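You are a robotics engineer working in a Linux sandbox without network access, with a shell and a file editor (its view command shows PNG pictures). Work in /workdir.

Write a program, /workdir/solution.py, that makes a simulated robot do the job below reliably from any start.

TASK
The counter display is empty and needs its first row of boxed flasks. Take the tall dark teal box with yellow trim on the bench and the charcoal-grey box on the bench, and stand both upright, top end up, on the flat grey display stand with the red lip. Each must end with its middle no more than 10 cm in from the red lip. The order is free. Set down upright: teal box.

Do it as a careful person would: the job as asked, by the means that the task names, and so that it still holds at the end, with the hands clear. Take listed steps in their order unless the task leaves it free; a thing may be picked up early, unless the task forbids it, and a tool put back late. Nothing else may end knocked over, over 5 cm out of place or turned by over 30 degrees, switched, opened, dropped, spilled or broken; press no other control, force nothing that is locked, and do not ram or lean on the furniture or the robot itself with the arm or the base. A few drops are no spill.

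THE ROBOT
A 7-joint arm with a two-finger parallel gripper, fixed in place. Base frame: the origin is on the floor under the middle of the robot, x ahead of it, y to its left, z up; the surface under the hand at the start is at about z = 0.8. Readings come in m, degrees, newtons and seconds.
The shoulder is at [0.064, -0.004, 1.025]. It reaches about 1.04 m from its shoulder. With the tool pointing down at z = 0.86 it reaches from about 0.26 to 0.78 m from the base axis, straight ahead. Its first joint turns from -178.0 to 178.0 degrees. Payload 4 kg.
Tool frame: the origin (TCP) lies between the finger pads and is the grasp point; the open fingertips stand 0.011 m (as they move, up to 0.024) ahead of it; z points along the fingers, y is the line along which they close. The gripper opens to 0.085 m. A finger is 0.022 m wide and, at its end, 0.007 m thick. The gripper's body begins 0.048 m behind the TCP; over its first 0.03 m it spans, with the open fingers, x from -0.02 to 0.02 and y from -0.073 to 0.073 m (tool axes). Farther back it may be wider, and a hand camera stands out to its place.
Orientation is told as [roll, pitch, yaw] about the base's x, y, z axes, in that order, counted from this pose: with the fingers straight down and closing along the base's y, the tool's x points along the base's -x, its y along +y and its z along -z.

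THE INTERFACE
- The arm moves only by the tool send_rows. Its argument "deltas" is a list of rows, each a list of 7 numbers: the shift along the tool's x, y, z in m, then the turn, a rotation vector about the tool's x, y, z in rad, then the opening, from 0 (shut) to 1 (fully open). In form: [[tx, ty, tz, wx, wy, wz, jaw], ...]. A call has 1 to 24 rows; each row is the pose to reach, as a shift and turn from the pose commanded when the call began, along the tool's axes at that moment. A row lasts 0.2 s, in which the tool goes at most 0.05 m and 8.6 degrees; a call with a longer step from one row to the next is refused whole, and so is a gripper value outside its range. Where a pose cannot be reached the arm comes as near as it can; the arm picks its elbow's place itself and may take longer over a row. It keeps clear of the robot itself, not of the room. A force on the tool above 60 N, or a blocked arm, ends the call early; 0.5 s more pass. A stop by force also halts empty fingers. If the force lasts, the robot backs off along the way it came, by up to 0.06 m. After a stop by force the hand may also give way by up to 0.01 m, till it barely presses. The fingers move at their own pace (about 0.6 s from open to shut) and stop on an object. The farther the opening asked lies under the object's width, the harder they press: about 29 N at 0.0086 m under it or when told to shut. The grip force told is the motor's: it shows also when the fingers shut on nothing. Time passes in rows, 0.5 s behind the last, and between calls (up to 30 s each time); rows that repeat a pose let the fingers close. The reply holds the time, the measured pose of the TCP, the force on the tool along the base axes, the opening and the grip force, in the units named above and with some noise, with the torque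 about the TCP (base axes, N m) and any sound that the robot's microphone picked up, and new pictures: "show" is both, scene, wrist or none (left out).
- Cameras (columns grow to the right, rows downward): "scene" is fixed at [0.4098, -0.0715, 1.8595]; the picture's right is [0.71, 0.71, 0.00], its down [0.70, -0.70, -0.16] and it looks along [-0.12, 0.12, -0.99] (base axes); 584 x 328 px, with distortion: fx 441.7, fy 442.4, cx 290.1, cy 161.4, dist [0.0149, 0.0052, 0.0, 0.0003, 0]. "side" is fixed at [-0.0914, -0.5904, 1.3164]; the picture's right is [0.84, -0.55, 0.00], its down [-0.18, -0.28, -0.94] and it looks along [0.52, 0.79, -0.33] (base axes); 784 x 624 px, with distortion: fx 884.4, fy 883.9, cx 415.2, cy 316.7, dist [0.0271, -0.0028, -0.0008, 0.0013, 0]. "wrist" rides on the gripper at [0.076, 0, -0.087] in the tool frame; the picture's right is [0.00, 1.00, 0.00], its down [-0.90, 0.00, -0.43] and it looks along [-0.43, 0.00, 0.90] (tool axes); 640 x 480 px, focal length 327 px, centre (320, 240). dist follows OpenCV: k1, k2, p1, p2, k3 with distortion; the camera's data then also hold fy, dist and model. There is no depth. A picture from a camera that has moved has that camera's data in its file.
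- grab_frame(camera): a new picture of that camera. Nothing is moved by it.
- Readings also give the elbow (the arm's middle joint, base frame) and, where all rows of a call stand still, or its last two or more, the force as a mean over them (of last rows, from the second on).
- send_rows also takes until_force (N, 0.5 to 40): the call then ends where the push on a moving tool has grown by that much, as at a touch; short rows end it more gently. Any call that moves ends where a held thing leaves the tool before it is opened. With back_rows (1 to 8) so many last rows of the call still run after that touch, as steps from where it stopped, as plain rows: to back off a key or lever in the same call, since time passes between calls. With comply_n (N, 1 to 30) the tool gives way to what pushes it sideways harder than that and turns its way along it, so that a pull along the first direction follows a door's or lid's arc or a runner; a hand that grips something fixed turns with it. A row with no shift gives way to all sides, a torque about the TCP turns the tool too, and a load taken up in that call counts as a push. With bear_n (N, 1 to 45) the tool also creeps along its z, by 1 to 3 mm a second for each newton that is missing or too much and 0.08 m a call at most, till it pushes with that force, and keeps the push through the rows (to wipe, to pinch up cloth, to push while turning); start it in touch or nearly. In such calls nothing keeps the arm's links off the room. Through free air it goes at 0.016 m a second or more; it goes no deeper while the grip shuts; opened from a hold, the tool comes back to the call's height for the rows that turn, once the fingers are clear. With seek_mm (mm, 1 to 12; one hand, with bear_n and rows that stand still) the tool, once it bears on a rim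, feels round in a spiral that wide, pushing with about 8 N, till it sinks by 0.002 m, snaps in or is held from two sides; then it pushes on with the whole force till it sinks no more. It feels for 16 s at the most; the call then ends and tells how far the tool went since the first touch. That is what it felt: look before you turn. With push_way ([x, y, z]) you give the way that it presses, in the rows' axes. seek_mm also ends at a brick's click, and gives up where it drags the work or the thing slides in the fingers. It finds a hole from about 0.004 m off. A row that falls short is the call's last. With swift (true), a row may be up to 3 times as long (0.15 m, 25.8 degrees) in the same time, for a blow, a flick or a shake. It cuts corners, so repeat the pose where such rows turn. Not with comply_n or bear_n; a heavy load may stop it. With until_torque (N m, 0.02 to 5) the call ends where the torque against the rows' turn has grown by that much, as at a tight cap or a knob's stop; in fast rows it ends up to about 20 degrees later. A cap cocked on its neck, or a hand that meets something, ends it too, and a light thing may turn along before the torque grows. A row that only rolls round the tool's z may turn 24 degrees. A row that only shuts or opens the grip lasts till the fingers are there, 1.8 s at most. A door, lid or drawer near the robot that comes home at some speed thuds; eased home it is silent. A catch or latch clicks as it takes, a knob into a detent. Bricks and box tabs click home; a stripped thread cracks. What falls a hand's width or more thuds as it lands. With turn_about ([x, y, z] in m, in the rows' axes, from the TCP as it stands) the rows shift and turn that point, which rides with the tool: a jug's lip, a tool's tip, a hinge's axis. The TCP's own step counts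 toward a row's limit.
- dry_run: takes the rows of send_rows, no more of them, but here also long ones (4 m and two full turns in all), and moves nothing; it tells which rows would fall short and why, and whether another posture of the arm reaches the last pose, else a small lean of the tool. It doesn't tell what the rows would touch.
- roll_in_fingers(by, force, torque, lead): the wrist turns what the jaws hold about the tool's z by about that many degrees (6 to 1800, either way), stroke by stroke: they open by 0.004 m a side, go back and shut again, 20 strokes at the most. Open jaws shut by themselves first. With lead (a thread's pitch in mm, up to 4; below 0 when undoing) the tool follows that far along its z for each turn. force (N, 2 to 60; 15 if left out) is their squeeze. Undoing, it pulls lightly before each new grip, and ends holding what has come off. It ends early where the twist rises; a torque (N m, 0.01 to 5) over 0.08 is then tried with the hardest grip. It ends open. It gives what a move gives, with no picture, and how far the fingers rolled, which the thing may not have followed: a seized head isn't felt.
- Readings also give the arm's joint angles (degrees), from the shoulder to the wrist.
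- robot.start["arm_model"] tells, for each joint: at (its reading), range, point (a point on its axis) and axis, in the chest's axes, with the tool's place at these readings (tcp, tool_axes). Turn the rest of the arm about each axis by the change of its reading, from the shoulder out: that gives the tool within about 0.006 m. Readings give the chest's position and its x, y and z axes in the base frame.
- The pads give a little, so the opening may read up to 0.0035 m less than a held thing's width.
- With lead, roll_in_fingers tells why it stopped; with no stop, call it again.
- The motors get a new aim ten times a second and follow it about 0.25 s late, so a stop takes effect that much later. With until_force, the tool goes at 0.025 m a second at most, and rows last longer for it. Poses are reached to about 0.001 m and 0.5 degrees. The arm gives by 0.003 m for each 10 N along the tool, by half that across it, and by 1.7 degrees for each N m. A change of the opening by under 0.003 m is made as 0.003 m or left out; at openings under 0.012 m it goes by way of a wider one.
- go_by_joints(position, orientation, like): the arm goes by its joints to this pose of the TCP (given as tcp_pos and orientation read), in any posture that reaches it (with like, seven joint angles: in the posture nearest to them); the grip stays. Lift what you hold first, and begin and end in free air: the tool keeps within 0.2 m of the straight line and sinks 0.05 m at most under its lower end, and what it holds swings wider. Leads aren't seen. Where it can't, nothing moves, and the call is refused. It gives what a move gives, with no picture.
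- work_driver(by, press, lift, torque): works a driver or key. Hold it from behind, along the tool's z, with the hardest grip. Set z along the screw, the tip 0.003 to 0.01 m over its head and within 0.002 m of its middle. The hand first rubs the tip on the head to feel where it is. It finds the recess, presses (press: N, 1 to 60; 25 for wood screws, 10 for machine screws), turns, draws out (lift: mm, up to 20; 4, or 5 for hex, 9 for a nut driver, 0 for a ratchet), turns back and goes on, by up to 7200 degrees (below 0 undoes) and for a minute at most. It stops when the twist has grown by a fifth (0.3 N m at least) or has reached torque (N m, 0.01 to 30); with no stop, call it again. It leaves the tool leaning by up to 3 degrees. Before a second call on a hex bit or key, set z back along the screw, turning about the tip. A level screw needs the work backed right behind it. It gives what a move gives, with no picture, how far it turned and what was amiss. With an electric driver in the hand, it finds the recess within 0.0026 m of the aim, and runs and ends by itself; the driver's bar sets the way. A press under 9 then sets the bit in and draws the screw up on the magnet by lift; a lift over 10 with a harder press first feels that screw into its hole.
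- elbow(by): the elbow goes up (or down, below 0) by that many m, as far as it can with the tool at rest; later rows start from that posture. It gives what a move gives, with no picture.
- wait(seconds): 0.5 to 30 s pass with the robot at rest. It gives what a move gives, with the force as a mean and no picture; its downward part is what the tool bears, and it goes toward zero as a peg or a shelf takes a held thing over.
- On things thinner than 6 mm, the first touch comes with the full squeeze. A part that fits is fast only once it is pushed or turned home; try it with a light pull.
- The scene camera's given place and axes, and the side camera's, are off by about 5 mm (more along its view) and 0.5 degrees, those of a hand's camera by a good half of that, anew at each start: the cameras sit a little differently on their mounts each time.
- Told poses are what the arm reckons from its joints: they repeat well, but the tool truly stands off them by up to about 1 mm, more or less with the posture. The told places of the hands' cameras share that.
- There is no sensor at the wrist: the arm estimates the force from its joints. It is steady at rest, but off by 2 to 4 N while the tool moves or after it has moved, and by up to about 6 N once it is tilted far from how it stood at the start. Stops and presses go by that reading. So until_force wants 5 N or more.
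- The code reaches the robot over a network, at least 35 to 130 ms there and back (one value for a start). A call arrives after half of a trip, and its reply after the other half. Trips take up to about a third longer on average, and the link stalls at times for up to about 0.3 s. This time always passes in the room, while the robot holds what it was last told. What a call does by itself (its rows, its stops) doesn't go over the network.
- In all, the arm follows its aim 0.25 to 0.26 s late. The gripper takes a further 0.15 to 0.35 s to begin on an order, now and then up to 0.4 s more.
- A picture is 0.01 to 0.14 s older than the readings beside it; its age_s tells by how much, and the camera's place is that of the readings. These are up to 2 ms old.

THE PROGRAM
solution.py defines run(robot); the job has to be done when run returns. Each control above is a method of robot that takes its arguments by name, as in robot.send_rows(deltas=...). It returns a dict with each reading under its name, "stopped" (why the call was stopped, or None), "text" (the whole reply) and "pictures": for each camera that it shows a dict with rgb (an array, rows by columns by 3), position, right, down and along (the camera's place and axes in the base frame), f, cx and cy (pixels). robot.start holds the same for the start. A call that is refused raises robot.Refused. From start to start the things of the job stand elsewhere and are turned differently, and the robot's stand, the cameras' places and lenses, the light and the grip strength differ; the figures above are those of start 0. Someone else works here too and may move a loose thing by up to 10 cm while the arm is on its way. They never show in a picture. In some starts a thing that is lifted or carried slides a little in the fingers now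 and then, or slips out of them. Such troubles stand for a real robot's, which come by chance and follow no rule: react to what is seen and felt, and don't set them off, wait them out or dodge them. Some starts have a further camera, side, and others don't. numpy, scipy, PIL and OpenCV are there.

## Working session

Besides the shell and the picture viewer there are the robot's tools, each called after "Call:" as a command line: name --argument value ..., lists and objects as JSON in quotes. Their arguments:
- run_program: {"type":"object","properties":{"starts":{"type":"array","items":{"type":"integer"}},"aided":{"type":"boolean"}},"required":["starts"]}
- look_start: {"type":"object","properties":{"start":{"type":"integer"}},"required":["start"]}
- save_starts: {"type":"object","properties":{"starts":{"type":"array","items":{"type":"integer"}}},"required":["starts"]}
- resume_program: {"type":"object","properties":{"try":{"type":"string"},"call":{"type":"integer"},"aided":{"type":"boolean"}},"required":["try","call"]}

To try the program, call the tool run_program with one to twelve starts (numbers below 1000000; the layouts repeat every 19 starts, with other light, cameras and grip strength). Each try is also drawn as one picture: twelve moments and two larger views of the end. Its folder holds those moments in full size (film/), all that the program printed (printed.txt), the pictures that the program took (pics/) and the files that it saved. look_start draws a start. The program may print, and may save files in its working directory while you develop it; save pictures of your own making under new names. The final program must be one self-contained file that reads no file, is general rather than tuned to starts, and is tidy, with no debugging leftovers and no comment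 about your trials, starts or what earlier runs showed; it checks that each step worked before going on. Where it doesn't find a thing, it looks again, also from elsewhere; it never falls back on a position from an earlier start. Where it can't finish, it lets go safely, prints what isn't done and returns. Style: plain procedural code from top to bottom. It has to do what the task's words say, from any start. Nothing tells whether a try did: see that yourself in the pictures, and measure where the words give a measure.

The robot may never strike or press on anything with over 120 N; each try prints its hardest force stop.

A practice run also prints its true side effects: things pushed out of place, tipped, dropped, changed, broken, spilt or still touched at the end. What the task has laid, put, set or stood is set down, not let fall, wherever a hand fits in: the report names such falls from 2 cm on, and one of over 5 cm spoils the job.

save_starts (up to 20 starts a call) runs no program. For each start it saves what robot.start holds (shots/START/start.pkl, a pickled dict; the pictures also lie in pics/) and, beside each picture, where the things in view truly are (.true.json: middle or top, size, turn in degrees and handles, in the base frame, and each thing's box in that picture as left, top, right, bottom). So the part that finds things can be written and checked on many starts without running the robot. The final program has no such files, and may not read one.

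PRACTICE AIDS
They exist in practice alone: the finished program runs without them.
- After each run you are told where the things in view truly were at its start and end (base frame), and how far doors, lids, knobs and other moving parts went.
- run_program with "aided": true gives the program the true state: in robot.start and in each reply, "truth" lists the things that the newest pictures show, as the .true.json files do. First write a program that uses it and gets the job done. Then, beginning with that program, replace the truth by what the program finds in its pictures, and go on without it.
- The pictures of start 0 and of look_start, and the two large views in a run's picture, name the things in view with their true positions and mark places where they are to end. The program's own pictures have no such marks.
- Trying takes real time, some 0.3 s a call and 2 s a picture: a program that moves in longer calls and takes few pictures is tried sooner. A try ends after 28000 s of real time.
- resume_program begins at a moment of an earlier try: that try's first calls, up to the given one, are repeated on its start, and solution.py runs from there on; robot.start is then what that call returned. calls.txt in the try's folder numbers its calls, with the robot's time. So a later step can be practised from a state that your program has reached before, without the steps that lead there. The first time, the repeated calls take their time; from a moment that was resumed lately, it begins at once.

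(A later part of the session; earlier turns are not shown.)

```bash
cd /workdir && ls && wc main.py && cat main.py
```

```text
data.py
dev_force.py
dev_poses.py
dev_snag.py
dev_tail.py
exp_aided.py
main.py
mk7.py
mk8.py
mk9.py
mont.py
pics
rep.py
runs
see.py
sh.py
shots
solution.py
start0
summ.py
t1.py
t10.py
t11.py
t12.py
t13.py
t14.py
t15.py
t16.py
t17.py
t18.py
t19.py
t2.py
t20.py
t21.py
t3.py
t4.py
t5.py
t6.py
t7.py
t8.py
t9.py
v
wm.py
  728  4701 35520 main.py
"""Stands the teal and the grey flask box upright on the display stand, just behind its red lip.

Everything is found with the wrist camera. Each box is gripped at its top, carried low over the bench in short,
checked legs, lifted over the lip and lowered until the deck bears it. A fresh look decides what is left to do.
"""
import itertools

import cv2
import numpy as np
from scipy.spatial.transform import Rotation

# Sizes of the things (m).
TEAL, GREY = 'teal box', 'grey box'
SIZE = {TEAL: np.array([0.080, 0.080, 0.306]), GREY: np.array([0.075, 0.075, 0.260])}
BENCH_Z = 0.8
STAND_WIDTH, STAND_DEPTH = 0.400, 0.276
DECK_HEIGHT, LIP_HEIGHT = 0.0215, 0.034

# The hand.
FULL_GAP = 0.085
PAD_SIZE = np.array([0.022, 0.007, 0.0375])
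PAD_TIP = 0.011
# What the left half of the open hand hides in the wrist picture (pixels from its middle).
HAND_OUTLINE = np.array([[-400, 130], [-270, 135], [-232, 128], [-200, 105], [-166, 54], [-144, 44], [-110, 44],
                         [-103, 95], [-135, 175], [-120, 215], [-84, 198], [40, 198], [40, 300], [-400, 300]])

HAND_TILT = 25
# How much wider each box's top is than the opening reads while it is gripped.
OVERHANG = {TEAL: 0.0018, GREY: -0.0013}
GRIP_DEPTH, GRIP_AHEAD = 0.021, 0.004
# The grip is tightened step by step (m under the box's width) until it has its force (N): the grey carton dents easily.
SQUEEZES = (0.0045, 0.0077, 0.0109)
GRIP_FORCE = {TEAL: 20.0, GREY: 11.5}
LEAST_FORCE, LEAST_SUPPORT = 4.0, 220

# Places to look from, and places and heights for a box's foot, counted from the lip's foot.
LOOK_Z, CLEAR_Z = 1.33, 1.22
LOOK_SPOTS = [(0.36, -0.12), (0.55, 0.08), (0.36, 0.24)]
FURTHER_SPOTS = [(0.28, 0.06), (0.45, -0.30), (0.55, -0.10), (0.46, 0.32)]
READY_X, GOAL_X, LIMIT_X, SLOT_Y = -0.068, 0.070, 0.094, 0.09
LOW_CARRY, HIGH_CARRY, LEG = 0.012, 0.045, 0.045
ATTEMPTS = 16

UP = np.array([0.0, 0.0, 1.0])
known = {}


def turn(axis, degrees):
    """Rotation matrix, or a stack of them, about one base axis."""
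    return Rotation.from_rotvec(np.multiply.outer(np.radians(degrees), np.eye(3)['xyz'.index(axis)])).as_matrix()


def grid(*ranges):
    return np.stack(np.meshgrid(*ranges, indexing='ij'), -1).reshape(-1, len(ranges))


def span(limit, step):
    return np.arange(-round(limit / step), round(limit / step) + 1) * step


def best_of(results):
    return max(results, key=lambda result: result[0])


def tool_pose(reply):
    axes = Rotation.from_euler('xyz', reply['orientation'], degrees=True).as_matrix() @ np.diag([-1.0, 1.0, -1.0])
    return axes, np.array(reply['tcp_pos'], float)


def balance(rgb):
    """Scales the colours so that the bench comes out as 1 and the black hand as neutral."""
    img = cv2.GaussianBlur(rgb.astype(np.float32), (0, 0), 0.8) + 1
    pixels = img[::4, ::4].reshape(-1, 3)
    level = pixels.sum(1)
    dark, low, high = np.percentile(level, [12, 60, 90])
    white = np.median(pixels[(level >= low) & (level <= high)], 0)
    black = np.log(np.median(pixels[level <= dark], 0) / white)
    return ((img / white) ** np.clip(black.mean() / np.minimum(black, -0.1), 0.7, 1.4)).astype(np.float32)


def make_view(reply, mount):
    """The wrist picture with its camera, and a mask of what the hand leaves free."""
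    picture = reply['pictures']['wrist']
    axes, _ = tool_pose(reply)
    view = {'img': balance(picture['rgb']), 'f': picture['f'], 'middle': np.array([picture['cx'], picture['cy']]) - 0.5,
            'rot': np.array([picture['right'], picture['down'], picture['along']], float),
            'pos': np.array(picture['position']) + axes @ mount}
    free = np.zeros(view['img'].shape[:2], np.uint8)
    free[4:-4, 4:-4] = 1
    scale = view['f'] / 0.11
    shift = view['middle'] - scale * (view['rot'] @ axes @ mount)[:2]
    for side in (1, -1):
        outline = (HAND_OUTLINE + [scale * (FULL_GAP - reply['finger_gap']) / 2, 0]) * [side, 1]
        cv2.fillPoly(free, [np.int32(outline + shift)], 0)
    view['free'] = free
    return view


def project(view, points):
    local = (points - view['pos']) @ view['rot'].T
    return view['middle'] + view['f'] * local[..., :2] / np.maximum(local[..., 2:], 0.01)


def pick(image, pixels):
    """The image's values at the nearest pixels."""
    columns = np.clip(pixels[..., 0] + 0.5, 0, image.shape[1] - 1).astype(np.int32)
    rows = np.clip(pixels[..., 1] + 0.5, 0, image.shape[0] - 1).astype(np.int32)
    return image[rows, columns]


def block_edges(size, spacing):
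    """Points along a block's edges, each as [place, normal of one face, normal of the other]."""
    eye, rows = np.eye(3), []
    for along, one, two in itertools.product(range(3), (-1, 1), (-1, 1)):
        first, second = one * eye[along - 1], two * eye[along - 2]
        count = max(3, round(size[along] / spacing))
        for share in (np.arange(count) + 0.5) / count - 0.5:
            rows.append([(first / 2 + second / 2 + share * eye[along]) * size, first, second])
    return np.array(rows)


def outline_weights(view, edges, rots, places):
    """For each pose and edge point: 0 off the outline, else how squarely the edge is seen."""
    eye = np.einsum('hij,hi->hj', rots, view['pos'] - places)
    one = eye @ edges[:, 1].T - (edges[:, 0] * edges[:, 1]).sum(1)
    two = eye @ edges[:, 2].T - (edges[:, 0] * edges[:, 2]).sum(1)
    distance = np.linalg.norm(eye[:, None] - edges[:, 0], axis=2)
    return (one * two < 0) * np.hypot(one, two) / distance


def contrast(views, edges, rots, places, margin):
    """For each pose: how well the outline parts a darker inside from its surroundings (up to 1)."""
    total, count = np.zeros(len(places)), np.full(len(places), 0.08 * len(edges))
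    out = margin * (edges[:, 1] + edges[:, 2])
    for view, start in itertools.product(views, range(0, len(places), 4000)):
        part = slice(start, start + 4000)
        weight = outline_weights(view, edges, rots[part], places[part])
        inner, outer = (project(view, points @ rots[part].transpose(0, 2, 1) + places[part, None])
                        for points in (edges[:, 0] - out, edges[:, 0] + out))
        weight *= pick(view['free'], inner) * pick(view['free'], outer)
        used = weight > 0
        inner, outer = pick(view['img'], inner[used]), pick(view['img'], outer[used])
        step = np.abs(outer - inner).sum(1) / (0.25 * (outer + inner).sum(1) + 0.1)
        value = np.zeros_like(weight)
        value[used] = np.minimum(step, 1) * np.where(outer.sum(1) > inner.sum(1), 1, 0.4)
        total[part] += (weight * value).sum(1)
        count[part] += weight.sum(1)
    return total / count


def edge_misses(view, edges, rot, place, reach):
    """Looks across the outline for the picture's edges.

    Gives for each point seen: the miss (pixels), its change with the pose, its weight, and the edge's strength.
    """
    weight = outline_weights(view, edges, rot[None], place[None])[0]
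    pixels = project(view, edges[:, 0] @ rot.T + place)
    used = (weight > 0.15) & (pick(view['free'], pixels) > 0)
    if not used.any():
        return np.zeros((0, 9))
    edges, weight, pixels = edges[used], weight[used], pixels[used]

    def flow(way):
        return (project(view, (edges[:, 0] + 1e-5 * way) @ rot.T + place) - pixels) / 1e-5

    along = flow(np.cross(edges[:, 1], edges[:, 2]))
    along /= np.linalg.norm(along, axis=1, keepdims=True)
    across = along[:, ::-1] * [1, -1]
    offsets = span(reach + 1.5, 0.5)
    probes = np.float32(pixels[:, None] + offsets[:, None] * across[:, None])
    profile = np.mean([cv2.remap(view['img'], probes + np.float32(k * along[:, None]), None, cv2.INTER_LINEAR,
                                 borderMode=cv2.BORDER_REPLICATE) for k in (-2, -1, 0, 1, 2)], 0)
    slope = np.abs(profile[:, 4:] - profile[:, :-4]).mean(2)
    offsets, rows = offsets[2:-2], np.arange(len(edges))
    peak = (slope * (1 - 0.4 * (offsets / reach) ** 2))[:, 1:-1].argmax(1) + 1
    before, top, after = (slope[rows, peak + k] for k in (-1, 0, 1))
    miss = offsets[peak] + np.clip(0.25 * (after - before) / np.maximum(2 * top - before - after, 1e-6), -0.5, 0.5)
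    strength = np.clip((top / (profile.mean((1, 2)) + 0.1) - 0.04) / 0.12, 0, 1)
    ways = list(np.eye(3)) + [np.cross(axis, edges[:, 0]) for axis in np.eye(3)]
    return np.column_stack([miss] + [(flow(way) * across).sum(1) for way in ways] + [weight, strength])


def fit(views, edges, rot, place, slack, reaches=(6, 4, 3, 2, 2)):
    """Fits a pose to the pictures' edges; slack is its freedom along (m) and about (degrees) its own axes.

    Gives the pose and the share of its outline that lies on edges.
    """
    slack = np.maximum(np.r_[slack[:3], np.radians(slack[3:])], 1e-6)
    moved = np.zeros(6)
    for reach in reaches:
        rows = np.vstack([edge_misses(view, edges, rot, place, reach) for view in views])
        miss, change, weight = rows[:, 0], rows[:, 1:7], rows[:, 7] * rows[:, 8]
        step = np.zeros(6)
        for _ in range(6):
            trust = weight / (1 + ((miss - change @ step) / (0.3 * reach)) ** 2) ** 2
            step = np.linalg.solve(change.T @ (change * trust[:, None]) + np.diag(slack ** -2),
                                   change.T @ (trust * miss) - moved / slack ** 2)
        moved += step
        rot, place = rot @ Rotation.from_rotvec(step[3:]).as_matrix(), place + rot @ step[:3]
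    rows = np.vstack([edge_misses(view, edges, rot, place, 4) for view in views])
    share = (rows[:, 7] * rows[:, 8] * (np.abs(rows[:, 0]) < 1.5)).sum() / (rows[:, 7].sum() + 0.02 * len(edges))
    return rot, place, share


def calibrate(replies):
    """Finds how far the wrist camera sits off its told place, from the pads of the open fingers.

    Gives how well the pads were seen, and that offset in the tool's axes.
    """
    views = [make_view(reply, np.zeros(3)) for reply in replies]
    view = dict(views[-1], img=np.mean([view['img'] for view in views], 0), free=np.ones_like(views[0]['free']))
    axes, tcp = tool_pose(replies[-1])
    pads = []
    for side in (-1, 1):
        pad = block_edges(PAD_SIZE, 0.001)
        outward = pad[:, 1] + pad[:, 2]
        inner = (outward[:, 1] == -side) & (outward[:, 2] >= 0)
        clear = (np.abs(pad[:, 0]) < PAD_SIZE / 2 - [0.003, 0.001, 0.003]).any(1)
        pad = pad[clear & (inner | (outward[:, 0] + outward[:, 2] == 2))]
        pad[:, 0] += [0, side * (replies[-1]['finger_gap'] + PAD_SIZE[1]) / 2, PAD_TIP - PAD_SIZE[2] / 2]
        pads.append(pad)
    pads = np.vstack(pads)
    fits = []
    for depth in span(0.012, 0.003):
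        places = tcp + grid(span(0.014, 0.001), span(0.014, 0.001), [depth]) @ axes.T
        score = contrast([view], pads[::3], np.broadcast_to(axes, (len(places), 3, 3)), places, 0.001)
        fits.append(fit([view], pads, axes, places[score.argmax()], [0.01, 0.01, 0.01, 0, 0, 0], (4, 3, 2, 2)))
    _, place, share = max(fits, key=lambda result: result[2])
    return share, axes.T @ (tcp - place)


def find_stand(views):
    """Looks for a thin red line of the stand's width with a plain, light deck behind it.

    Gives how well that is met (up to 1), the stand's axes, and the middle of the lip's foot.
    """
    cell = 0.002
    xs, ys = np.arange(0.1, 1.2, cell), np.arange(-0.8, 0.8, cell)
    points = grid(xs, ys, [BENCH_Z + DECK_HEIGHT])
    total, count = np.zeros((len(points), 2), np.float32), np.full((len(points), 1), 0.3, np.float32)
    for view in views:
        img, pixels = view['img'], project(view, points)
        red = (img[..., 0] - img[..., 1:].mean(2)) / (img.sum(2) + 0.3)
        ridge = np.clip(cv2.morphologyEx(red, cv2.MORPH_TOPHAT, np.ones((15, 15), np.uint8)) / 0.04 - 0.3, 0, 1)
        plain = (cv2.morphologyEx(img, cv2.MORPH_GRADIENT, np.ones((7, 7), np.uint8)).max(2) < 0.15) & (img.mean(2) > 0.5)
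        free = pick(view['free'], pixels)[:, None]
        total += pick(np.dstack([ridge, plain]), pixels) * free
        count += free
    chart = (total / count).reshape(len(xs), len(ys), 2)
    length, depth, best = round(STAND_WIDTH / cell), round(0.4 * STAND_DEPTH / cell), (0.0, np.eye(3), np.zeros(3))
    for heading in span(45, 1):
        warp = cv2.getRotationMatrix2D((len(ys) / 2, len(xs) / 2), heading, 1)
        ridge, plain = cv2.split(cv2.warpAffine(chart, warp, chart.shape[1::-1]))
        line, longer = (cv2.blur(ridge, (round(k * length) + 1, 3), borderType=cv2.BORDER_CONSTANT) for k in (1, 1.2))
        deck = np.roll(cv2.blur(plain, (length + 1, 2 * depth + 1), borderType=cv2.BORDER_CONSTANT), -depth - 8, 0)
        _, value, _, spot = cv2.minMaxLoc((2.2 * line - 1.2 * longer) * np.minimum(deck / 0.6, 1))
        if value > best[0]:
            column, row = cv2.invertAffineTransform(warp) @ [*spot, 1]
            best = value, turn('z', -heading), np.array([xs[0] + cell * row, ys[0] + cell * column, BENCH_Z])
    return best


def to_stand(places):
    """Base places as the stand has them: in from the lip, along it, and up from the bench."""
    rot, lip = known['stand']
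    return (places - lip) @ rot


def from_stand(places):
    rot, lip = known['stand']
    return lip + places @ rot.T


def floor_height(places):
    """The height of what a box would stand on at these places: the stand's deck or the bench."""
    local = to_stand(places)
    inside = (local[..., 0] > 0) & (local[..., 0] < STAND_DEPTH) & (np.abs(local[..., 1]) < STAND_WIDTH / 2)
    return BENCH_Z + DECK_HEIGHT * inside


def face_colours(views, size, rot, place):
    """The colours at points spread over a block's faces, where these are seen."""
    points = grid(*[span(0.36, 0.09)] * 2, [0.5])
    points = np.vstack([np.roll(points * side, axis, 1) for axis in range(3) for side in (1, -1)])
    normals = np.trunc(2 * points) @ rot.T
    points = place + (points * size) @ rot.T
    colours = []
    for view in views:
        rays, pixels = view['pos'] - points, project(view, points)
        seen = ((rays * normals).sum(1) > 0.15 * np.linalg.norm(rays, axis=1)) & (pick(view['free'], pixels) > 0)
        colours.append(pick(view['img'], pixels[seen]))
    return np.vstack(colours)


def likeness(views, name, rot, place):
    """How well the colours on the faces of a box in this pose suit the named box (up to 1)."""
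    colours = face_colours(views, SIZE[name], rot, place)
    if len(colours) < 20:
        return 0.0
    hue = (colours - colours[:, :1]) / (colours.sum(1, keepdims=True) + 0.1)
    teal = ((hue[:, 1] > 0.025) & (hue[:, 2] < 2.5 * hue[:, 1]) & (hue[:, 2] > 0) & (colours.mean(1) < 0.7)).mean()
    grey = ((np.abs(hue).max(1) < 0.05) & (hue[:, 1] < 0.025) & (colours.mean(1) < 0.7)).mean()
< truncated lines 348-448 >
...wing = np.abs(rots[:, :, 0] @ old_rot[:, 2])
        odds = 40 * np.tanh(np.abs(ahead) / 0.004) + 25 * np.tanh(swing / 0.07) + 30 * swing - 12000 * down.clip(max=0)
        support = top_support(view, chart, size, rots, fronts) - odds
        rot, front = rots[support.argmax()], fronts[support.argmax()]
        rots, fronts = rot @ turn('y', steps[:, 3]) @ turn('z', steps[:, 4]), front + steps[:, :3] @ rot.T
    return support.max(), rot, front


def heading_of(rot):
    return np.degrees(np.arctan2(rot[1, 0], rot[0, 0]))


def lean_of(rot):
    return np.degrees(np.arccos(min(1.0, rot[2, 2])))


def squared(rot):
    """Upright axes along a box's sides, with x as nearly toward the stand as may be."""
    ahead = heading_of(known['stand'][0])
    return turn('z', ahead + (heading_of(rot) - ahead + 45) % 90 - 45)


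def hand_axes(rot):
    """The tool's axes for a box with these axes: leaning so that the camera looks straight down on it."""
    return rot @ turn('y', -HAND_TILT) @ np.diag([1.0, -1.0, -1.0])


def note(reply, aim):
    """Keeps the newest readings and the commanded pose, from which the next rows count."""
    astray = reply['stopped'] and "on the row's line" not in reply['text']
    known['reply'] = reply
    known['aim'] = tool_pose(reply) if astray or np.linalg.norm(aim[1] - reply['tcp_pos']) > 0.012 else aim
    return reply


def move(robot, axes, tcp, step=0.04, about=np.zeros(3), look=False, **options):
    """Moves the tool to a pose, so that a point riding with it goes straight."""
    while True:
        old_axes, old_tcp = known['aim']
        shift, twist = old_axes.T @ (tcp - old_tcp), Rotation.from_matrix(old_axes.T @ axes)
        way = shift + twist.apply(about) - about
        count = 1 + int(max(np.linalg.norm([shift, way], axis=1).max() / step, np.degrees(twist.magnitude()) / 7))
        shares = np.arange(1, min(count, 23) + 1) / count
        twists = Rotation.from_rotvec(np.outer(shares, twist.as_rotvec()))
        shifts = np.outer(shares, way) + about - twists.apply(about)
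        rows = np.column_stack([shifts, twists.as_rotvec(), 0 * shares + known['opening'] / FULL_GAP]).tolist()
        if look and count <= 23:
            reply = robot.send_rows(deltas=rows + rows[-1:], show='wrist', **options)
        else:
            reply = robot.send_rows(deltas=rows, show='none', **options)
        gone = old_axes @ shifts[-1]
        if reply['stopped']:
            gone *= np.clip(gone @ (reply['tcp_pos'] - old_tcp) / (gone @ gone + 1e-12), 0, 1)
        note(reply, (old_axes @ twists.as_matrix()[-1], old_tcp + gone))
        if count <= 23 or reply['stopped']:
            return reply


def set_fingers(robot, opening, look=False):
    known['opening'] = opening
    return move(robot, *known['aim'], look=look)


def newest_view(robot):
    """The view from where the hand is now."""
    if 'wrist' not in (known['reply'].get('pictures') or {}):
        set_fingers(robot, known['opening'], look=True)
    return make_view(known['reply'], known['mount'][1])


def rise(robot):
    """Opens the fingers and takes the hand straight up, clear of everything."""
    if known['opening'] < FULL_GAP:
        set_fingers(robot, FULL_GAP)
    axes, tcp = known['aim']
    if tcp[2] < CLEAR_Z:
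        move(robot, axes, np.r_[tcp[:2], CLEAR_Z], 0.02)


def take_posture(robot):
    """Brings the arm, high over the bench, into a posture from which rows reach all of the work."""
    axes, tcp = hand_axes(np.eye(3)), np.r_[LOOK_SPOTS[0], LOOK_Z]
    move(robot, known['aim'][0], np.r_[known['aim'][1][:2], max(known['aim'][1][2], CLEAR_Z + 0.03)])
    angles = Rotation.from_matrix(axes @ np.diag([-1.0, 1.0, -1.0])).as_euler('xyz', degrees=True)
    try:
        note(robot.go_by_joints(position=tcp.tolist(), orientation=angles.tolist(), like=[-15, 0, 0, 60, 0, 95, 15]),
             (axes, tcp))
    except robot.Refused:
        move(robot, axes, tcp)


def survey(robot):
    """Finds the stand and both boxes from high up, from further places if need be. Gives what was not found."""
    replies = []
    for spots in (LOOK_SPOTS, FURTHER_SPOTS):
        gaps = np.linalg.norm(np.subtract(spots, known['aim'][1][:2]), axis=1)
        for spot in spots if gaps[0] < gaps[-1] else spots[::-1]:
            move(robot, hand_axes(np.eye(3)), np.r_[spot, LOOK_Z], look=True)
            newest_view(robot)
            replies.append(known['reply'])
        known['mount'] = best_of([known['mount'], calibrate(replies)])
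        views = [make_view(reply, known['mount'][1]) for reply in replies]
        score, *stand = find_stand(views)
        missing = [] if score > 0.4 else ['display stand']
        known['stand'], known['boxes'] = known['stand'] if missing else stand, {}
        for name in SIZE if known['stand'] else ():
            score, rot, place = find_box(views, name)
            if score > (0.33 if spots is LOOK_SPOTS else 0.25):
                known['boxes'][name] = squared(rot), np.r_[place[:2], floor_height(place) + SIZE[name][2] / 2]
            else:
                missing.append(name)
        if not missing:
            break
    return missing


def is_placed(name):
    x, y, _ = to_stand(known['boxes'][name][1])
    return SIZE[name][0] / 2 - 0.005 < x < LIMIT_X and abs(y) < (STAND_WIDTH - SIZE[name][1]) / 2


def clearance(name, spots):
    """How far these spots, as the stand has them, lie from the sides of the box that is not the named one."""
    room = np.full(spots.shape[:-1], 1.0)
    for other, (rot, place) in known['boxes'].items():
        if other != name:
            offsets = (spots - to_stand(place)[:2]) @ (known['stand'][0].T @ rot)[:2, :2]
            room = np.linalg.norm(np.maximum(np.abs(offsets) - SIZE[other][:2] / 2, 0), axis=-1)
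    return room


def plan_way(name):
    """Chooses a slot behind the lip and a short way to it that keeps off the other box. Gives its cost and corners."""
    start = to_stand(known['boxes'][name][1])[:2]
    on_deck = floor_height(known['boxes'][name][1]) > BENCH_Z
    detours = grid(np.linspace(-0.2, READY_X, 5), span(0.36, 0.04))
    ways = np.array([[start, via, start if on_deck else (READY_X, slot), (GOAL_X, slot)]
                     for via in ([start] if on_deck else [start, *detours]) for slot in span(0.14, 0.01)])
    legs = np.diff(ways, axis=1)
    spots = ways[:, :-1, None] + legs[:, :, None] * np.linspace(0, 1, 20)[:, None]
    crowding = (np.maximum(0.11 - clearance(name, spots), 0) / 0.015) ** 2
    crowding += 100 * (not on_deck) * (np.arange(3)[:, None] < 2) * (spots[..., 0] > max(READY_X, start[0]) + 0.001)
    cost = (np.linalg.norm(legs, axis=2) * (1 + crowding.mean(2))).sum(1) + 0.02 * (np.abs(legs[:, 0]).sum(1) > 0)
    cost += 2 * np.abs(np.abs(ways[:, -1, 1]) - SLOT_Y) + 30 * np.maximum(0.13 - clearance(name, ways[:, -1]), 0)
    if name == GREY:
        cost += 0.3 + 100 * max(0.1 - clearance(name, start), 0)
    return cost.min(), ways[cost.argmin()]


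def grip_pose(name):
    rot, place = known['boxes'][name]
    return hand_axes(rot), place + rot @ [GRIP_AHEAD, 0, SIZE[name][2] / 2 - GRIP_DEPTH]


def line_up(robot, name):
    """Brings the open hand just over the box, correcting by close looks. False if the box is not there any more."""
    for height in (0.14, 0.05, 0.05, 0.05):
        axes, tcp = grip_pose(name)
        if move(robot, axes, tcp + UP * height, look=True)['stopped']:
            return False
        rot, place = known['boxes'][name]
        new_rot, new_place, share = refine_box(newest_view(robot), name, rot, place)
        if share < 0.45 or abs(new_place[2] - place[2]) > 0.012:
            return False
        known['boxes'][name] = rot @ turn('z', (heading_of(rot.T @ new_rot))), np.r_[new_place[:2], place[2]]
        if height < 0.1 and np.linalg.norm((new_place - place)[:2]) < 0.004:
            return True
    return False


def grip(robot, name):
    """Grips the box at its top. Gives how it sits in the hand, or None if the grip is no good."""
    axes, tcp = grip_pose(name)
    move(robot, axes, tcp + UP * 0.045)
    for _ in range(2):
        if known['aim'][1][2] > tcp[2] + 0.004:
            move(robot, axes, tcp, 0.01, until_force=8)
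        if known['aim'][1][2] > tcp[2] + 0.025:
            break
    if known['reply']['tcp_pos'][2] > tcp[2] + 0.005:
        return None
    size = SIZE[name].copy()
    for squeeze in SQUEEZES:
        reply = set_fingers(robot, size[1] - squeeze)
        if reply['grip_force'] >= GRIP_FORCE[name]:
            break
    if not is_holding() or reply['finger_gap'] > size[1] + 0.004:
        return None
    size[1] = min(reply['finger_gap'] + OVERHANG[name], size[1] + 0.001)
    view, (axes, tcp), (rot, place) = newest_view(robot), tool_pose(known['reply']), known['boxes'][name]
    chart, front = edge_chart(view), place + rot @ (size * [0.5, 0, 0.5])
    front -= axes[:, 1] * ((front - tcp) @ axes[:, 1])
    support, rot, seen = best_of(find_held(view, chart, size, rot, front + side * axes[:, 1], tcp)
                                 for side in span(0.001, 0.0005))
    if support < LEAST_SUPPORT or lean_of(rot) > 8:
        return None
    scale = np.clip((front - view['pos'])[2] / (seen - view['pos'])[2], 0.975, 1.025)
    size[1] *= scale
    seat = axes.T @ turn('z', heading_of(rot)), axes.T @ (view['pos'] + scale * (seen - view['pos']) - tcp)
    return {'size': size, 'first': seat, 'now': seat, 'support': support, 'slid': 0.0, 'swung': 0.0}


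def foot_in_hand(hold):
    rot, front = hold['now']
    return front - rot @ (hold['size'] * [0.5, 0, 1])


def held_pose(hold):
    """The held box's axes and the middle of its foot."""
    axes, tcp = tool_pose(known['reply'])
    return axes @ hold['now'][0], tcp + axes @ foot_in_hand(hold)


def is_holding():
    return known['reply']['grip_force'] >= LEAST_FORCE


def check_hold(robot, hold):
    """Feels the grip and sees how the box hangs in it now. False if it is no longer held."""
    for _ in range(2):
        if not is_holding():
            set_fingers(robot, known['opening'], look=True)
    if not is_holding():
        return False
    view, (axes, tcp), size = newest_view(robot), tool_pose(known['reply']), hold['size']
    chart, (rot, front), (first_rot, first_front) = edge_chart(view), hold['now'], hold['first']
    if top_support(view, chart, size, (axes @ rot)[None], (tcp + axes @ front)[None])[0] > 0.65 * hold['support']:
        return True
    support, rot, seen = find_held(view, chart, size, axes @ first_rot, tcp + axes @ first_front, tcp)
    seen, swung = axes.T @ (seen - tcp), np.degrees(Rotation.from_matrix((axes @ first_rot).T @ rot).as_rotvec()[1])
    if support > LEAST_SUPPORT and (np.linalg.norm(seen - front) > 0.002 or abs(swung - hold['swung']) > 6):
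        swung *= abs(swung) > 4
        hold.update(now=(first_rot @ turn('y', swung), seen), support=support, swung=swung,
                    slid=np.linalg.norm(seen - first_front))
    return True


def move_box(robot, hold, rot, foot, step, **options):
    """Moves the held box's foot straight to a place and checks the hold there."""
    axes, about = rot @ hold['now'][0].T, foot_in_hand(hold)
    move(robot, axes, foot - axes @ about, step, about, look=True, **options)
    return check_hold(robot, hold)


def stand_has_moved(robot):
    score, _, lip = find_stand([newest_view(robot)])
    return score > 0.6 and (np.abs(to_stand(lip)[:2]) > [0.015, 0.04]).any()


def carry(robot, hold, way):
    """Carries the box to over its slot: low, so that a slip does no harm, and high only across the lip.

    Ends early where the box slides, swings or is lost, or where the stand is no longer in its place.
    """
    rot, foot = held_pose(hold)
    on_deck = floor_height(foot) > BENCH_Z
    corners = way if on_deck else way[:-1]
    marks = np.r_[0, np.cumsum(np.linalg.norm(np.diff(corners, axis=0), axis=1) + 1e-6)]
    first, last = heading_of(rot), heading_of(known['stand'][0])
    count = 1 + int(marks[-1] / LEG)
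    height = floor_height(foot) - BENCH_Z + LOW_CARRY
    legs = [(first + (last - first) * share ** 2, [*(np.interp(share * marks[-1], marks, c) for c in corners.T), height], 0.015)
            for share in np.linspace(0, 1, count + 1)]
    if not on_deck:
        legs += [(last, [*way[-2], HIGH_CARRY], 0.02), (last, [*way[-1], HIGH_CARRY], 0.036)]
    for number, (heading, spot, step) in enumerate(legs):
        if not move_box(robot, hold, turn('z', heading), from_stand(np.array(spot)), step):
            return
        if known['reply']['stopped'] or hold['slid'] > 0.006 or hold['swung']:
            return
        if number == count and stand_has_moved(robot):
            return


def set_down(robot, hold):
    """Brings the held box upright and clear of the lip, and lowers it until it stands. False if it does not."""
    half = hold['size'][0] / 2
    for _ in range(8):
        if not is_holding():
            return False
        rot, foot = held_pose(hold)
        upright, (x, y, z) = turn('z', heading_of(rot)), to_stand(foot)
        at_lip = abs(x) < half + 0.01 and abs(y) < STAND_WIDTH / 2 + half
        floor = floor_height(foot) - BENCH_Z
        if at_lip or lean_of(rot) > 4:
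            under = LIP_HEIGHT if at_lip and abs(x) < half - 0.012 else floor
            spot = [np.copysign(half + 0.022, x) if at_lip else x, y, max(z, under + 0.006)]
            move_box(robot, hold, upright, from_stand(np.array(spot)), 0.015)
        elif z > floor + 0.0025:
            move_box(robot, hold, rot, from_stand(np.array([x, y, floor - 0.003])), 0.004, until_force=6)
            if known['reply']['stopped'] and to_stand(held_pose(hold)[1])[2] > z - 0.001 and z < floor + 0.008:
                return True
        else:
            return True
    return False


def shelve(robot, name):
    """One attempt to take a box and stand it on the stand. It ends with the hand open and clear."""
    hold = grip(robot, name) if line_up(robot, name) else None
    if hold:
        carry(robot, hold, plan_way(name)[1])
        if not set_down(robot, hold):
            print(f'The {name} did not stay in the grip.')
    rise(robot)


def run(robot):
    known.clear()
    known.update(opening=FULL_GAP, mount=(0.0, np.zeros(3)), stand=None, boxes={})
    note(robot.start, tool_pose(robot.start))
    take_posture(robot)
    missing = survey(robot)
    for _ in range(ATTEMPTS):
        left = [name for name in known['boxes'] if not is_placed(name)]
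        if not left:
            break
        shelve(robot, min(left, key=lambda name: plan_way(name)[0]))
        missing = survey(robot)
    for name in missing:
        print(f'Not done: the {name} was not found.')
    for name, (_, place) in known['boxes'].items():
        if is_placed(name):
            print(f'The {name} stands upright on the stand, {100 * to_stand(place)[0]:.1f} cm in from the lip.')
        else:
            print(f'Not done: the {name} is not in its place on the stand.')
```

```bash
cd /workdir && cat dev_tail.py && echo ------- && cat dev_snag.py && echo ------- && cat rep.py && echo ----- && cat wm.py && echo ---- && cat t16.py && echo ---- && cat t17.py && echo ---- && cat t19.py && echo ---- && cat mk8.py && echo ---- && cat mk9.py
```

```text
# ---- development harness ----
import pickle
_run = run
_LOG, _OUT = [], []
np.set_printoptions(precision=4, suppress=True)
def _wrap(name, show):
    inner = globals()[name]
    def outer(*a, **k):
        r = inner(*a, **k)
        _OUT.append('  %s: %s' % (name, show(r, *a)))
        return r
    globals()[name] = outer
_note = note
def note(reply, aim):
    import inspect
    tag = '/'.join([f.function for f in inspect.stack()[1:7] if f.function not in ('newest_view', 'move', 'outer', '_run', 'run', 'shelve', 'set_fingers', 'move_box')][:1])
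    T = {t['name']: t for t in reply.get('truth') or []}
    if reply.get('pictures'):
        _LOG.append(dict(reply, tag=tag, pictures={'wrist': reply['pictures']['wrist']}))
    extra = [l[:70] for l in reply['text'].split('\n') if l.startswith(('stopped', 'heard'))]
    _OUT.append(' '.join(map(str, [len(_LOG) - 1 if reply.get('pictures') else '-', tag, reply['time_s'], reply['tcp_pos'], 'F', reply['wrist_force'], reply['finger_gap'], reply['grip_force'], extra or '',
        [(T[n]['centre'], T[n]['tilt']) for n in ('flask box', 'sipper box') if n in T] if reply.get('pictures') and T else ''])).replace(', ', ','))
    return _note(reply, aim)
_wrap('calibrate', lambda r, *a: '%.2f %s' % r)
_wrap('find_stand', lambda r, *a: '%.2f %.1f %s' % (r[0], heading_of(r[1]), r[2]))
_wrap('find_box', lambda r, *a: '%s %.2f %.1f lean %.0f %s' % (a[1], r[0], heading_of(r[1]), lean_of(r[1]), r[2]))
_wrap('refine_box', lambda r, *a: '%.2f %.1f %s' % (r[2], heading_of(r[0]), r[1]))
_wrap('find_held', lambda r, *a: '%.2f lean %.1f' % (r[0] / 500, lean_of(r[1])))
_wrap('check_hold', lambda r, robot, h: '%s slid %.1f swung %.1f foot %s' % (r, 1000 * h['slid'], h['swung'], to_stand(held_pose(h)[1])))
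_wrap('shelve', lambda r, *a: a[1])
def run(robot):
    try:
        _run(robot)
    finally:
        pickle.dump(_LOG, open('log.pkl', 'wb'))
        open('out.txt', 'w').write('\n'.join(_OUT) + '\n')
-------

_carry = carry
_seen = set()
def carry(robot, hold, way):
    global HIGH_CARRY
    key = round(hold['size'][2], 2)
    rng = np.random.default_rng(int(1e4 * robot.start['tcp_pos'][0]) + int(100 * key))
    HIGH_CARRY = 0.045 if key in _seen else rng.uniform(0.022, 0.034)
    _OUT.append('  high %.3f' % HIGH_CARRY)
    _seen.add(key)
    _carry(robot, hold, way)
-------
import sys,glob,re
for f in sorted(glob.glob('runs/%s_*/out.txt'%sys.argv[1])):
    L=open(f).read().split('\n'); ev=[]; prev=None
    for i,l in enumerate(L):
        m=re.match(r'  check_hold: (\w+) slid (\S+) swung (\S+) foot \[(.*)\]',l)
        if m and (m[1]=='False' or (m[2],m[3])!=(prev or ('0.0','0.0'))):
            x=list(map(float,m[4].split())); ev.append('%s s%s w%s @x%.0f z%.0f'%('' if m[1]=='True' else 'LOST',m[2],m[3],1000*x[0],1000*x[2]))
        if m: prev=(m[2],m[3])
        if l.startswith('  shelve'): ev.append('|'+l[10:14]+'|'); prev=None
        m=re.match(r'\d+ (carry|set_down) (\S+) \S+ F \S+ \S+ (\S+)',l)
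        if m and float(m[3])<4: ev.append('F0')
        if 'thud' in l: ev.append('THUD')
    g=lambda k,j:[float(l.split()[j]) for l in L if l.startswith('  '+k)] or [9]
    print(f[5:-8],'teal %.2f grey %.2f ref %.2f held %.2f'%(min(g('find_box: teal',3)),min(g('find_box: grey',3)),min(g('refine_box',1)),min(g('find_held',1))),' '.join(ev))
-----
import pickle,sys,numpy as np,cv2
L=pickle.load(open(sys.argv[1]+'/log.pkl','rb')); cam=sys.argv[2]; W=int(sys.argv[3]); nc=int(sys.argv[4])
sel=list(map(int,sys.argv[5:]))
ims=[]
for i,d in enumerate(L):
    if cam not in d['pictures'] or (sel and i not in sel): continue
    im=d['pictures'][cam]['rgb'][:,:,::-1]
    im=cv2.resize(im,(W,int(W*im.shape[0]/im.shape[1])),interpolation=cv2.INTER_AREA).copy()
    im=(255*(im/255)**0.75).astype(np.uint8)
    cv2.putText(im,f"{i} {d['tag']} {d['time_s']}",(5,22),0,0.7,(0,255,255),2)
    ims.append(im)
while len(ims)%nc: ims.append(ims[0]*0)
cv2.imwrite('v/a.png',np.vstack([np.hstack(ims[i:i+nc]) for i in range(0,len(ims),nc)]))
----
import pickle,glob,time,sys
from main import *
from multiprocessing import Pool
np.set_printoptions(precision=1,suppress=True)
S=pickle.load(open('v/set9.pkl','rb'))
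def draw(im,view,size,r,p,col):
    e=block_edges(size,0.002); e=e[(e[:,0,2]>size[2]/2-1e-6)|(e[:,0,0]>size[0]/2-1e-6)]
    for q in project(view,(e[:,0]-UP*size[2]/2)@r.T+p): cv2.circle(im,(int(q[0]+.5),int(q[1]+.5)),1,col,-1)
def job(key):
    E=[];txt=[];ims=[]
    for n,i,name,k,rot,top,mount,d in S:
        if (n,name)!=key: continue
        A,tcp=tool_pose(d); view=make_view(d,mount)
        if k==0:
            size=SIZE[name].copy(); size[1]=min(d['finger_gap']+OVERHANG[name],size[1]+0.001)
            r,p,s=max((held_top(view,size,rot,top+A[:,1]*(k-(top-tcp)@A[:,1]),tcp) for k in span(0.001,0.0005)),key=lambda x:x[2])
            front=p+0.4*size[0]*r[:,0]
            size[1]*=np.clip((view['pos']-top)[2]/(view['pos']-front)[2],0.975,1.025)
            seat=hand_axes(turn('z',heading_of(rot.T@r))).T @ np.eye(3) if 0 else A.T@turn('z',heading_of(r)), A.T@(np.r_[p[:2],top[2]]-tcp)
        t0=time.time()
        r,p,s=held_top(view,size,A@seat[0],tcp+A@seat[1],tcp)
        pitch=np.degrees(Rotation.from_matrix((A@seat[0]).T@rot).as_rotvec()[1])
        e=1000*rot.T@(p-top); lean=np.degrees(Rotation.from_matrix(rot.T@r).as_rotvec()[1])
        rel=1000*rot.T@(top-tcp)
        E.append([*e,lean,s,name==TEAL])
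        if abs(lean)>3 or abs(e[2])>4 or s<0.45:
            txt.append(' '.join(map(str,[n,i,name,k,'true pitch %.0f'%pitch,rel,'err',e,'%.1f'%lean,'%.2f'%s,'%.2fs'%(time.time()-t0)])))
            im=(255*(d['pictures']['wrist']['rgb'][:,:,::-1]/255)**0.6).astype(np.uint8).copy()
            draw(im,view,size,r,p,(0,0,255)); 
            cv2.putText(im,'%s %d p%.0f e%.0f'%(n,i,pitch,lean),(125,185),0,0.6,(0,255,255),2)
            ims.append(im[165:,120:520])
    return E,txt,ims
R=Pool(2).map(job,sorted({(s[0],s[2]) for s in S}))
E=np.array(sum([r[0] for r in R],[])); print('\n'.join(sum([r[1] for r in R],[])))
ims=sum([r[2] for r in R],[])[:16]
if ims:
    while len(ims)%4: ims.append(ims[0]*0)
    cv2.imwrite('v/a.png',np.vstack([np.hstack(ims[i:i+4]) for i in range(0,len(ims),4)]))
np.set_printoptions(precision=2)
print('bad>3',(abs(E[:,3])>3).sum(),'bad>6',(abs(E[:,3])>6).sum(),'z>4',(abs(E[:,2])>4).sum())
for k in (0,1): print(len(E),np.median(E[E[:,5]==k],0),np.std(E[E[:,5]==k],0))
----
import pickle,glob,time,sys
from main import *
from multiprocessing import Pool
np.set_printoptions(precision=1,suppress=True)
S=pickle.load(open('v/set8.pkl','rb'))
def draw(im,view,size,r,p,col):
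    e=block_edges(size,0.002); e=e[(e[:,0,2]>size[2]/2-1e-6)|(e[:,0,0]>size[0]/2-1e-6)]
    for q in project(view,(e[:,0]-UP*size[2]/2)@r.T+p): cv2.circle(im,(int(q[0]+.5),int(q[1]+.5)),1,col,-1)
def job(j):
    E=[];txt=[];ims=[]
    n,name,mount,seq=S[j]
    for i,d,t in seq:
        A,tcp=tool_pose(d); view=make_view(d,mount)
        if abs(lean_of(A@hand_axes(np.eye(3)).T@np.eye(3)))>90: pass
        if d['tag']=='grip':
            h=np.degrees(np.arctan2(A[0,1],-A[1,1])); rot=turn('z',h)
            top=t['centre']+UP*SIZE[name][2]/2
            size=SIZE[name].copy(); size[1]=min(d['finger_gap']+OVERHANG[name],size[1]+0.001)
            top=top-A[:,1]*((top-tcp)@A[:,1]); r,p,s=max((held_top(view,size,rot,top+A[:,1]*k,tcp) for k in span(0.001,0.0005)),key=lambda x:x[2]); dy=(p-tcp)@A[:,1]
            front=p+0.5*size[0]*r[:,0]
            ratio=(view['pos']-top)[2]/(view['pos']-front)[2]
            size[1]*=np.clip(ratio,0.975,1.025)
            seat=A.T@turn('z',heading_of(r)), A.T@(np.r_[p[:2],top[2]]-tcp)
        r,p,s=held_top(view,size,A@seat[0],tcp+A@seat[1],tcp)
        mid=p-r[:,2]*size[2]/2
        e=1000*(mid-t['centre']); tilt=lean_of(r)
        rel=1000*(A@seat[0]).T@(p-tcp-A@seat[1])
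        E.append([*e,tilt-t['tilt'],s,name==TEAL,ratio,1000*dy])
        if abs(tilt-t['tilt'])>2.5 or abs(e[2])>3 or s<0.6 or t['tilt']>4 or abs(rel[0])>3:
            txt.append(' '.join(map(str,[n,i,d['tag'],name,'tilt %.1f/%d'%(tilt,t['tilt']),'rel',rel,'err',e,'%.2f'%s,'%.3f'%ratio])))
            if abs(tilt-t['tilt'])>2.5 or abs(e[2])>3 or s<0.6:
                im=(255*(d['pictures']['wrist']['rgb'][:,:,::-1]/255)**0.6).astype(np.uint8).copy()
                draw(im,view,size,r,p,(0,0,255)); 
                cv2.putText(im,'%s %d %.0f/%d'%(n,i,tilt,t['tilt']),(125,185),0,0.6,(0,255,255),2)
                ims.append(im[165:,120:520])
    return E,txt,ims
R=Pool(2).map(job,range(len(S)))
E=np.array(sum([r[0] for r in R],[])); print('\n'.join(sum([r[1] for r in R],[])))
ims=sum([r[2] for r in R],[])[:16]
if ims:
    while len(ims)%4: ims.append(ims[0]*0)
    cv2.imwrite('v/a.png',np.vstack([np.hstack(ims[i:i+4]) for i in range(0,len(ims),4)]))
np.set_printoptions(precision=3)
print('bad>3',(abs(E[:,3])>3).sum(),'bad>6',(abs(E[:,3])>6).sum(),'z>4',(abs(E[:,2])>4).sum())
for k in (0,1): print(len(E),np.median(E[E[:,5]==k],0),np.std(E[E[:,5]==k],0))
----
import pickle,glob,time,sys
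from main import *
from multiprocessing import Pool
np.set_printoptions(precision=1,suppress=True)
S=pickle.load(open('v/set8.pkl','rb'))
def job(j):
    E=[]
    n,name,mount,seq=S[j]
    for i,d,t in seq:
        A,tcp=tool_pose(d); view=make_view(d,mount)
        if d['tag']=='grip':
            h=np.degrees(np.arctan2(A[0,1],-A[1,1])); rot=turn('z',h)
            top=t['centre']+UP*SIZE[name][2]/2
            size=SIZE[name].copy(); size[1]=min(d['finger_gap']+OVERHANG[name],size[1]+0.001)
            top=top-A[:,1]*((top-tcp)@A[:,1]); r,p,s=max((held_top(view,size,rot,top+A[:,1]*k,tcp) for k in span(0.001,0.0005)),key=lambda x:x[2])
            front=p+0.5*size[0]*r[:,0]
            ref=A.T@r,A.T@(front-tcp); mid0=A.T@(t['centre']-tcp); s0=None
        t0=time.time()
        s=top_support(view,edge_chart(view),size,(A@ref[0])[None],(tcp+A@ref[1])[None])[0]
        s0=s0 or s
        m=1000*(A.T@rot).T@(A.T@(t['centre']-tcp)-mid0) if 0 else 1000*ref[0].T@(A.T@(t['centre']-tcp)-mid0)
        E.append((n,i,name,m,s/s0,s0,time.time()-t0))
    return E
E=sum(Pool(2).map(job,range(len(S))),[])
ch=[e for e in E if abs(e[3][2])>2.5 or abs(e[3][0])>6]; un=[e for e in E if abs(e[3][2])<=2.5 and abs(e[3][0])<=6]
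print(len(ch),len(un),np.median([e[6] for e in E]))
print('changed'); [print(e[0],e[1],e[2],e[3],'%.2f'%e[4]) for e in sorted(ch,key=lambda e:-e[4])[:14]]
print('unchanged',np.percentile([e[4] for e in un],[2,5,10,25,50])*100); [print(e[0],e[1],e[2],e[3],'%.2f'%e[4]) for e in sorted(un,key=lambda e:e[4])[:25]]
----
import pickle,glob
from main import *
out=[]
for f in sorted(glob.glob('runs/00[3478]_*/log.pkl')+glob.glob('runs/012_*/log.pkl')):
    L=pickle.load(open(f,'rb'))
    mount=calibrate([d for d in L if d['tag']=='survey'][:3])[1]
    seq=None
    for i,d in enumerate(L):
        TT={t['name']:t for t in d['truth']}
        if d['tag']=='grip':
            name,tn=(TEAL,'flask box') if d['finger_gap']>0.0765 else (GREY,'sipper box')
            seq=[]; 
            if tn in TT: out.append((f[5:-8],name,mount,seq))
        if d['tag'] in('grip','lift','carry','rise','cross','lost','set_down','check_hold') and d['grip_force']>3 and seq is not None and tn in TT:
            e={kk:d[kk] for kk in ('orientation','tcp_pos','finger_gap','tag')}; e['pictures']={'wrist':d['pictures']['wrist']}
            seq.append((i,e,TT[tn]))
pickle.dump(out,open('v/set8.pkl','wb'))
----
import pickle,glob
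from main import *
out=[]
for f in sorted(glob.glob('runs/009_*/log.pkl')):
    L=pickle.load(open(f,'rb'))
    mount=calibrate([d for d in L if d['tag']=='survey'])[1]
    for i,d in enumerate(L):
        if 'info' not in d: continue
        name,k,rot,top=d['info']
        T={t['name']:t for t in d['truth']}
        t=T.get('flask box' if name==TEAL else 'sipper box')
        if t: top=np.array(t['centre'])+UP*SIZE[name][2]/2
        if k and d['grip_force']<4: continue
        d={kk:d[kk] for kk in ('orientation','tcp_pos','finger_gap','pictures')}
        out.append((f[9:-8],i,name,k,rot,top,mount,d))
pickle.dump(out,open('v/set9.pkl','wb'))
```

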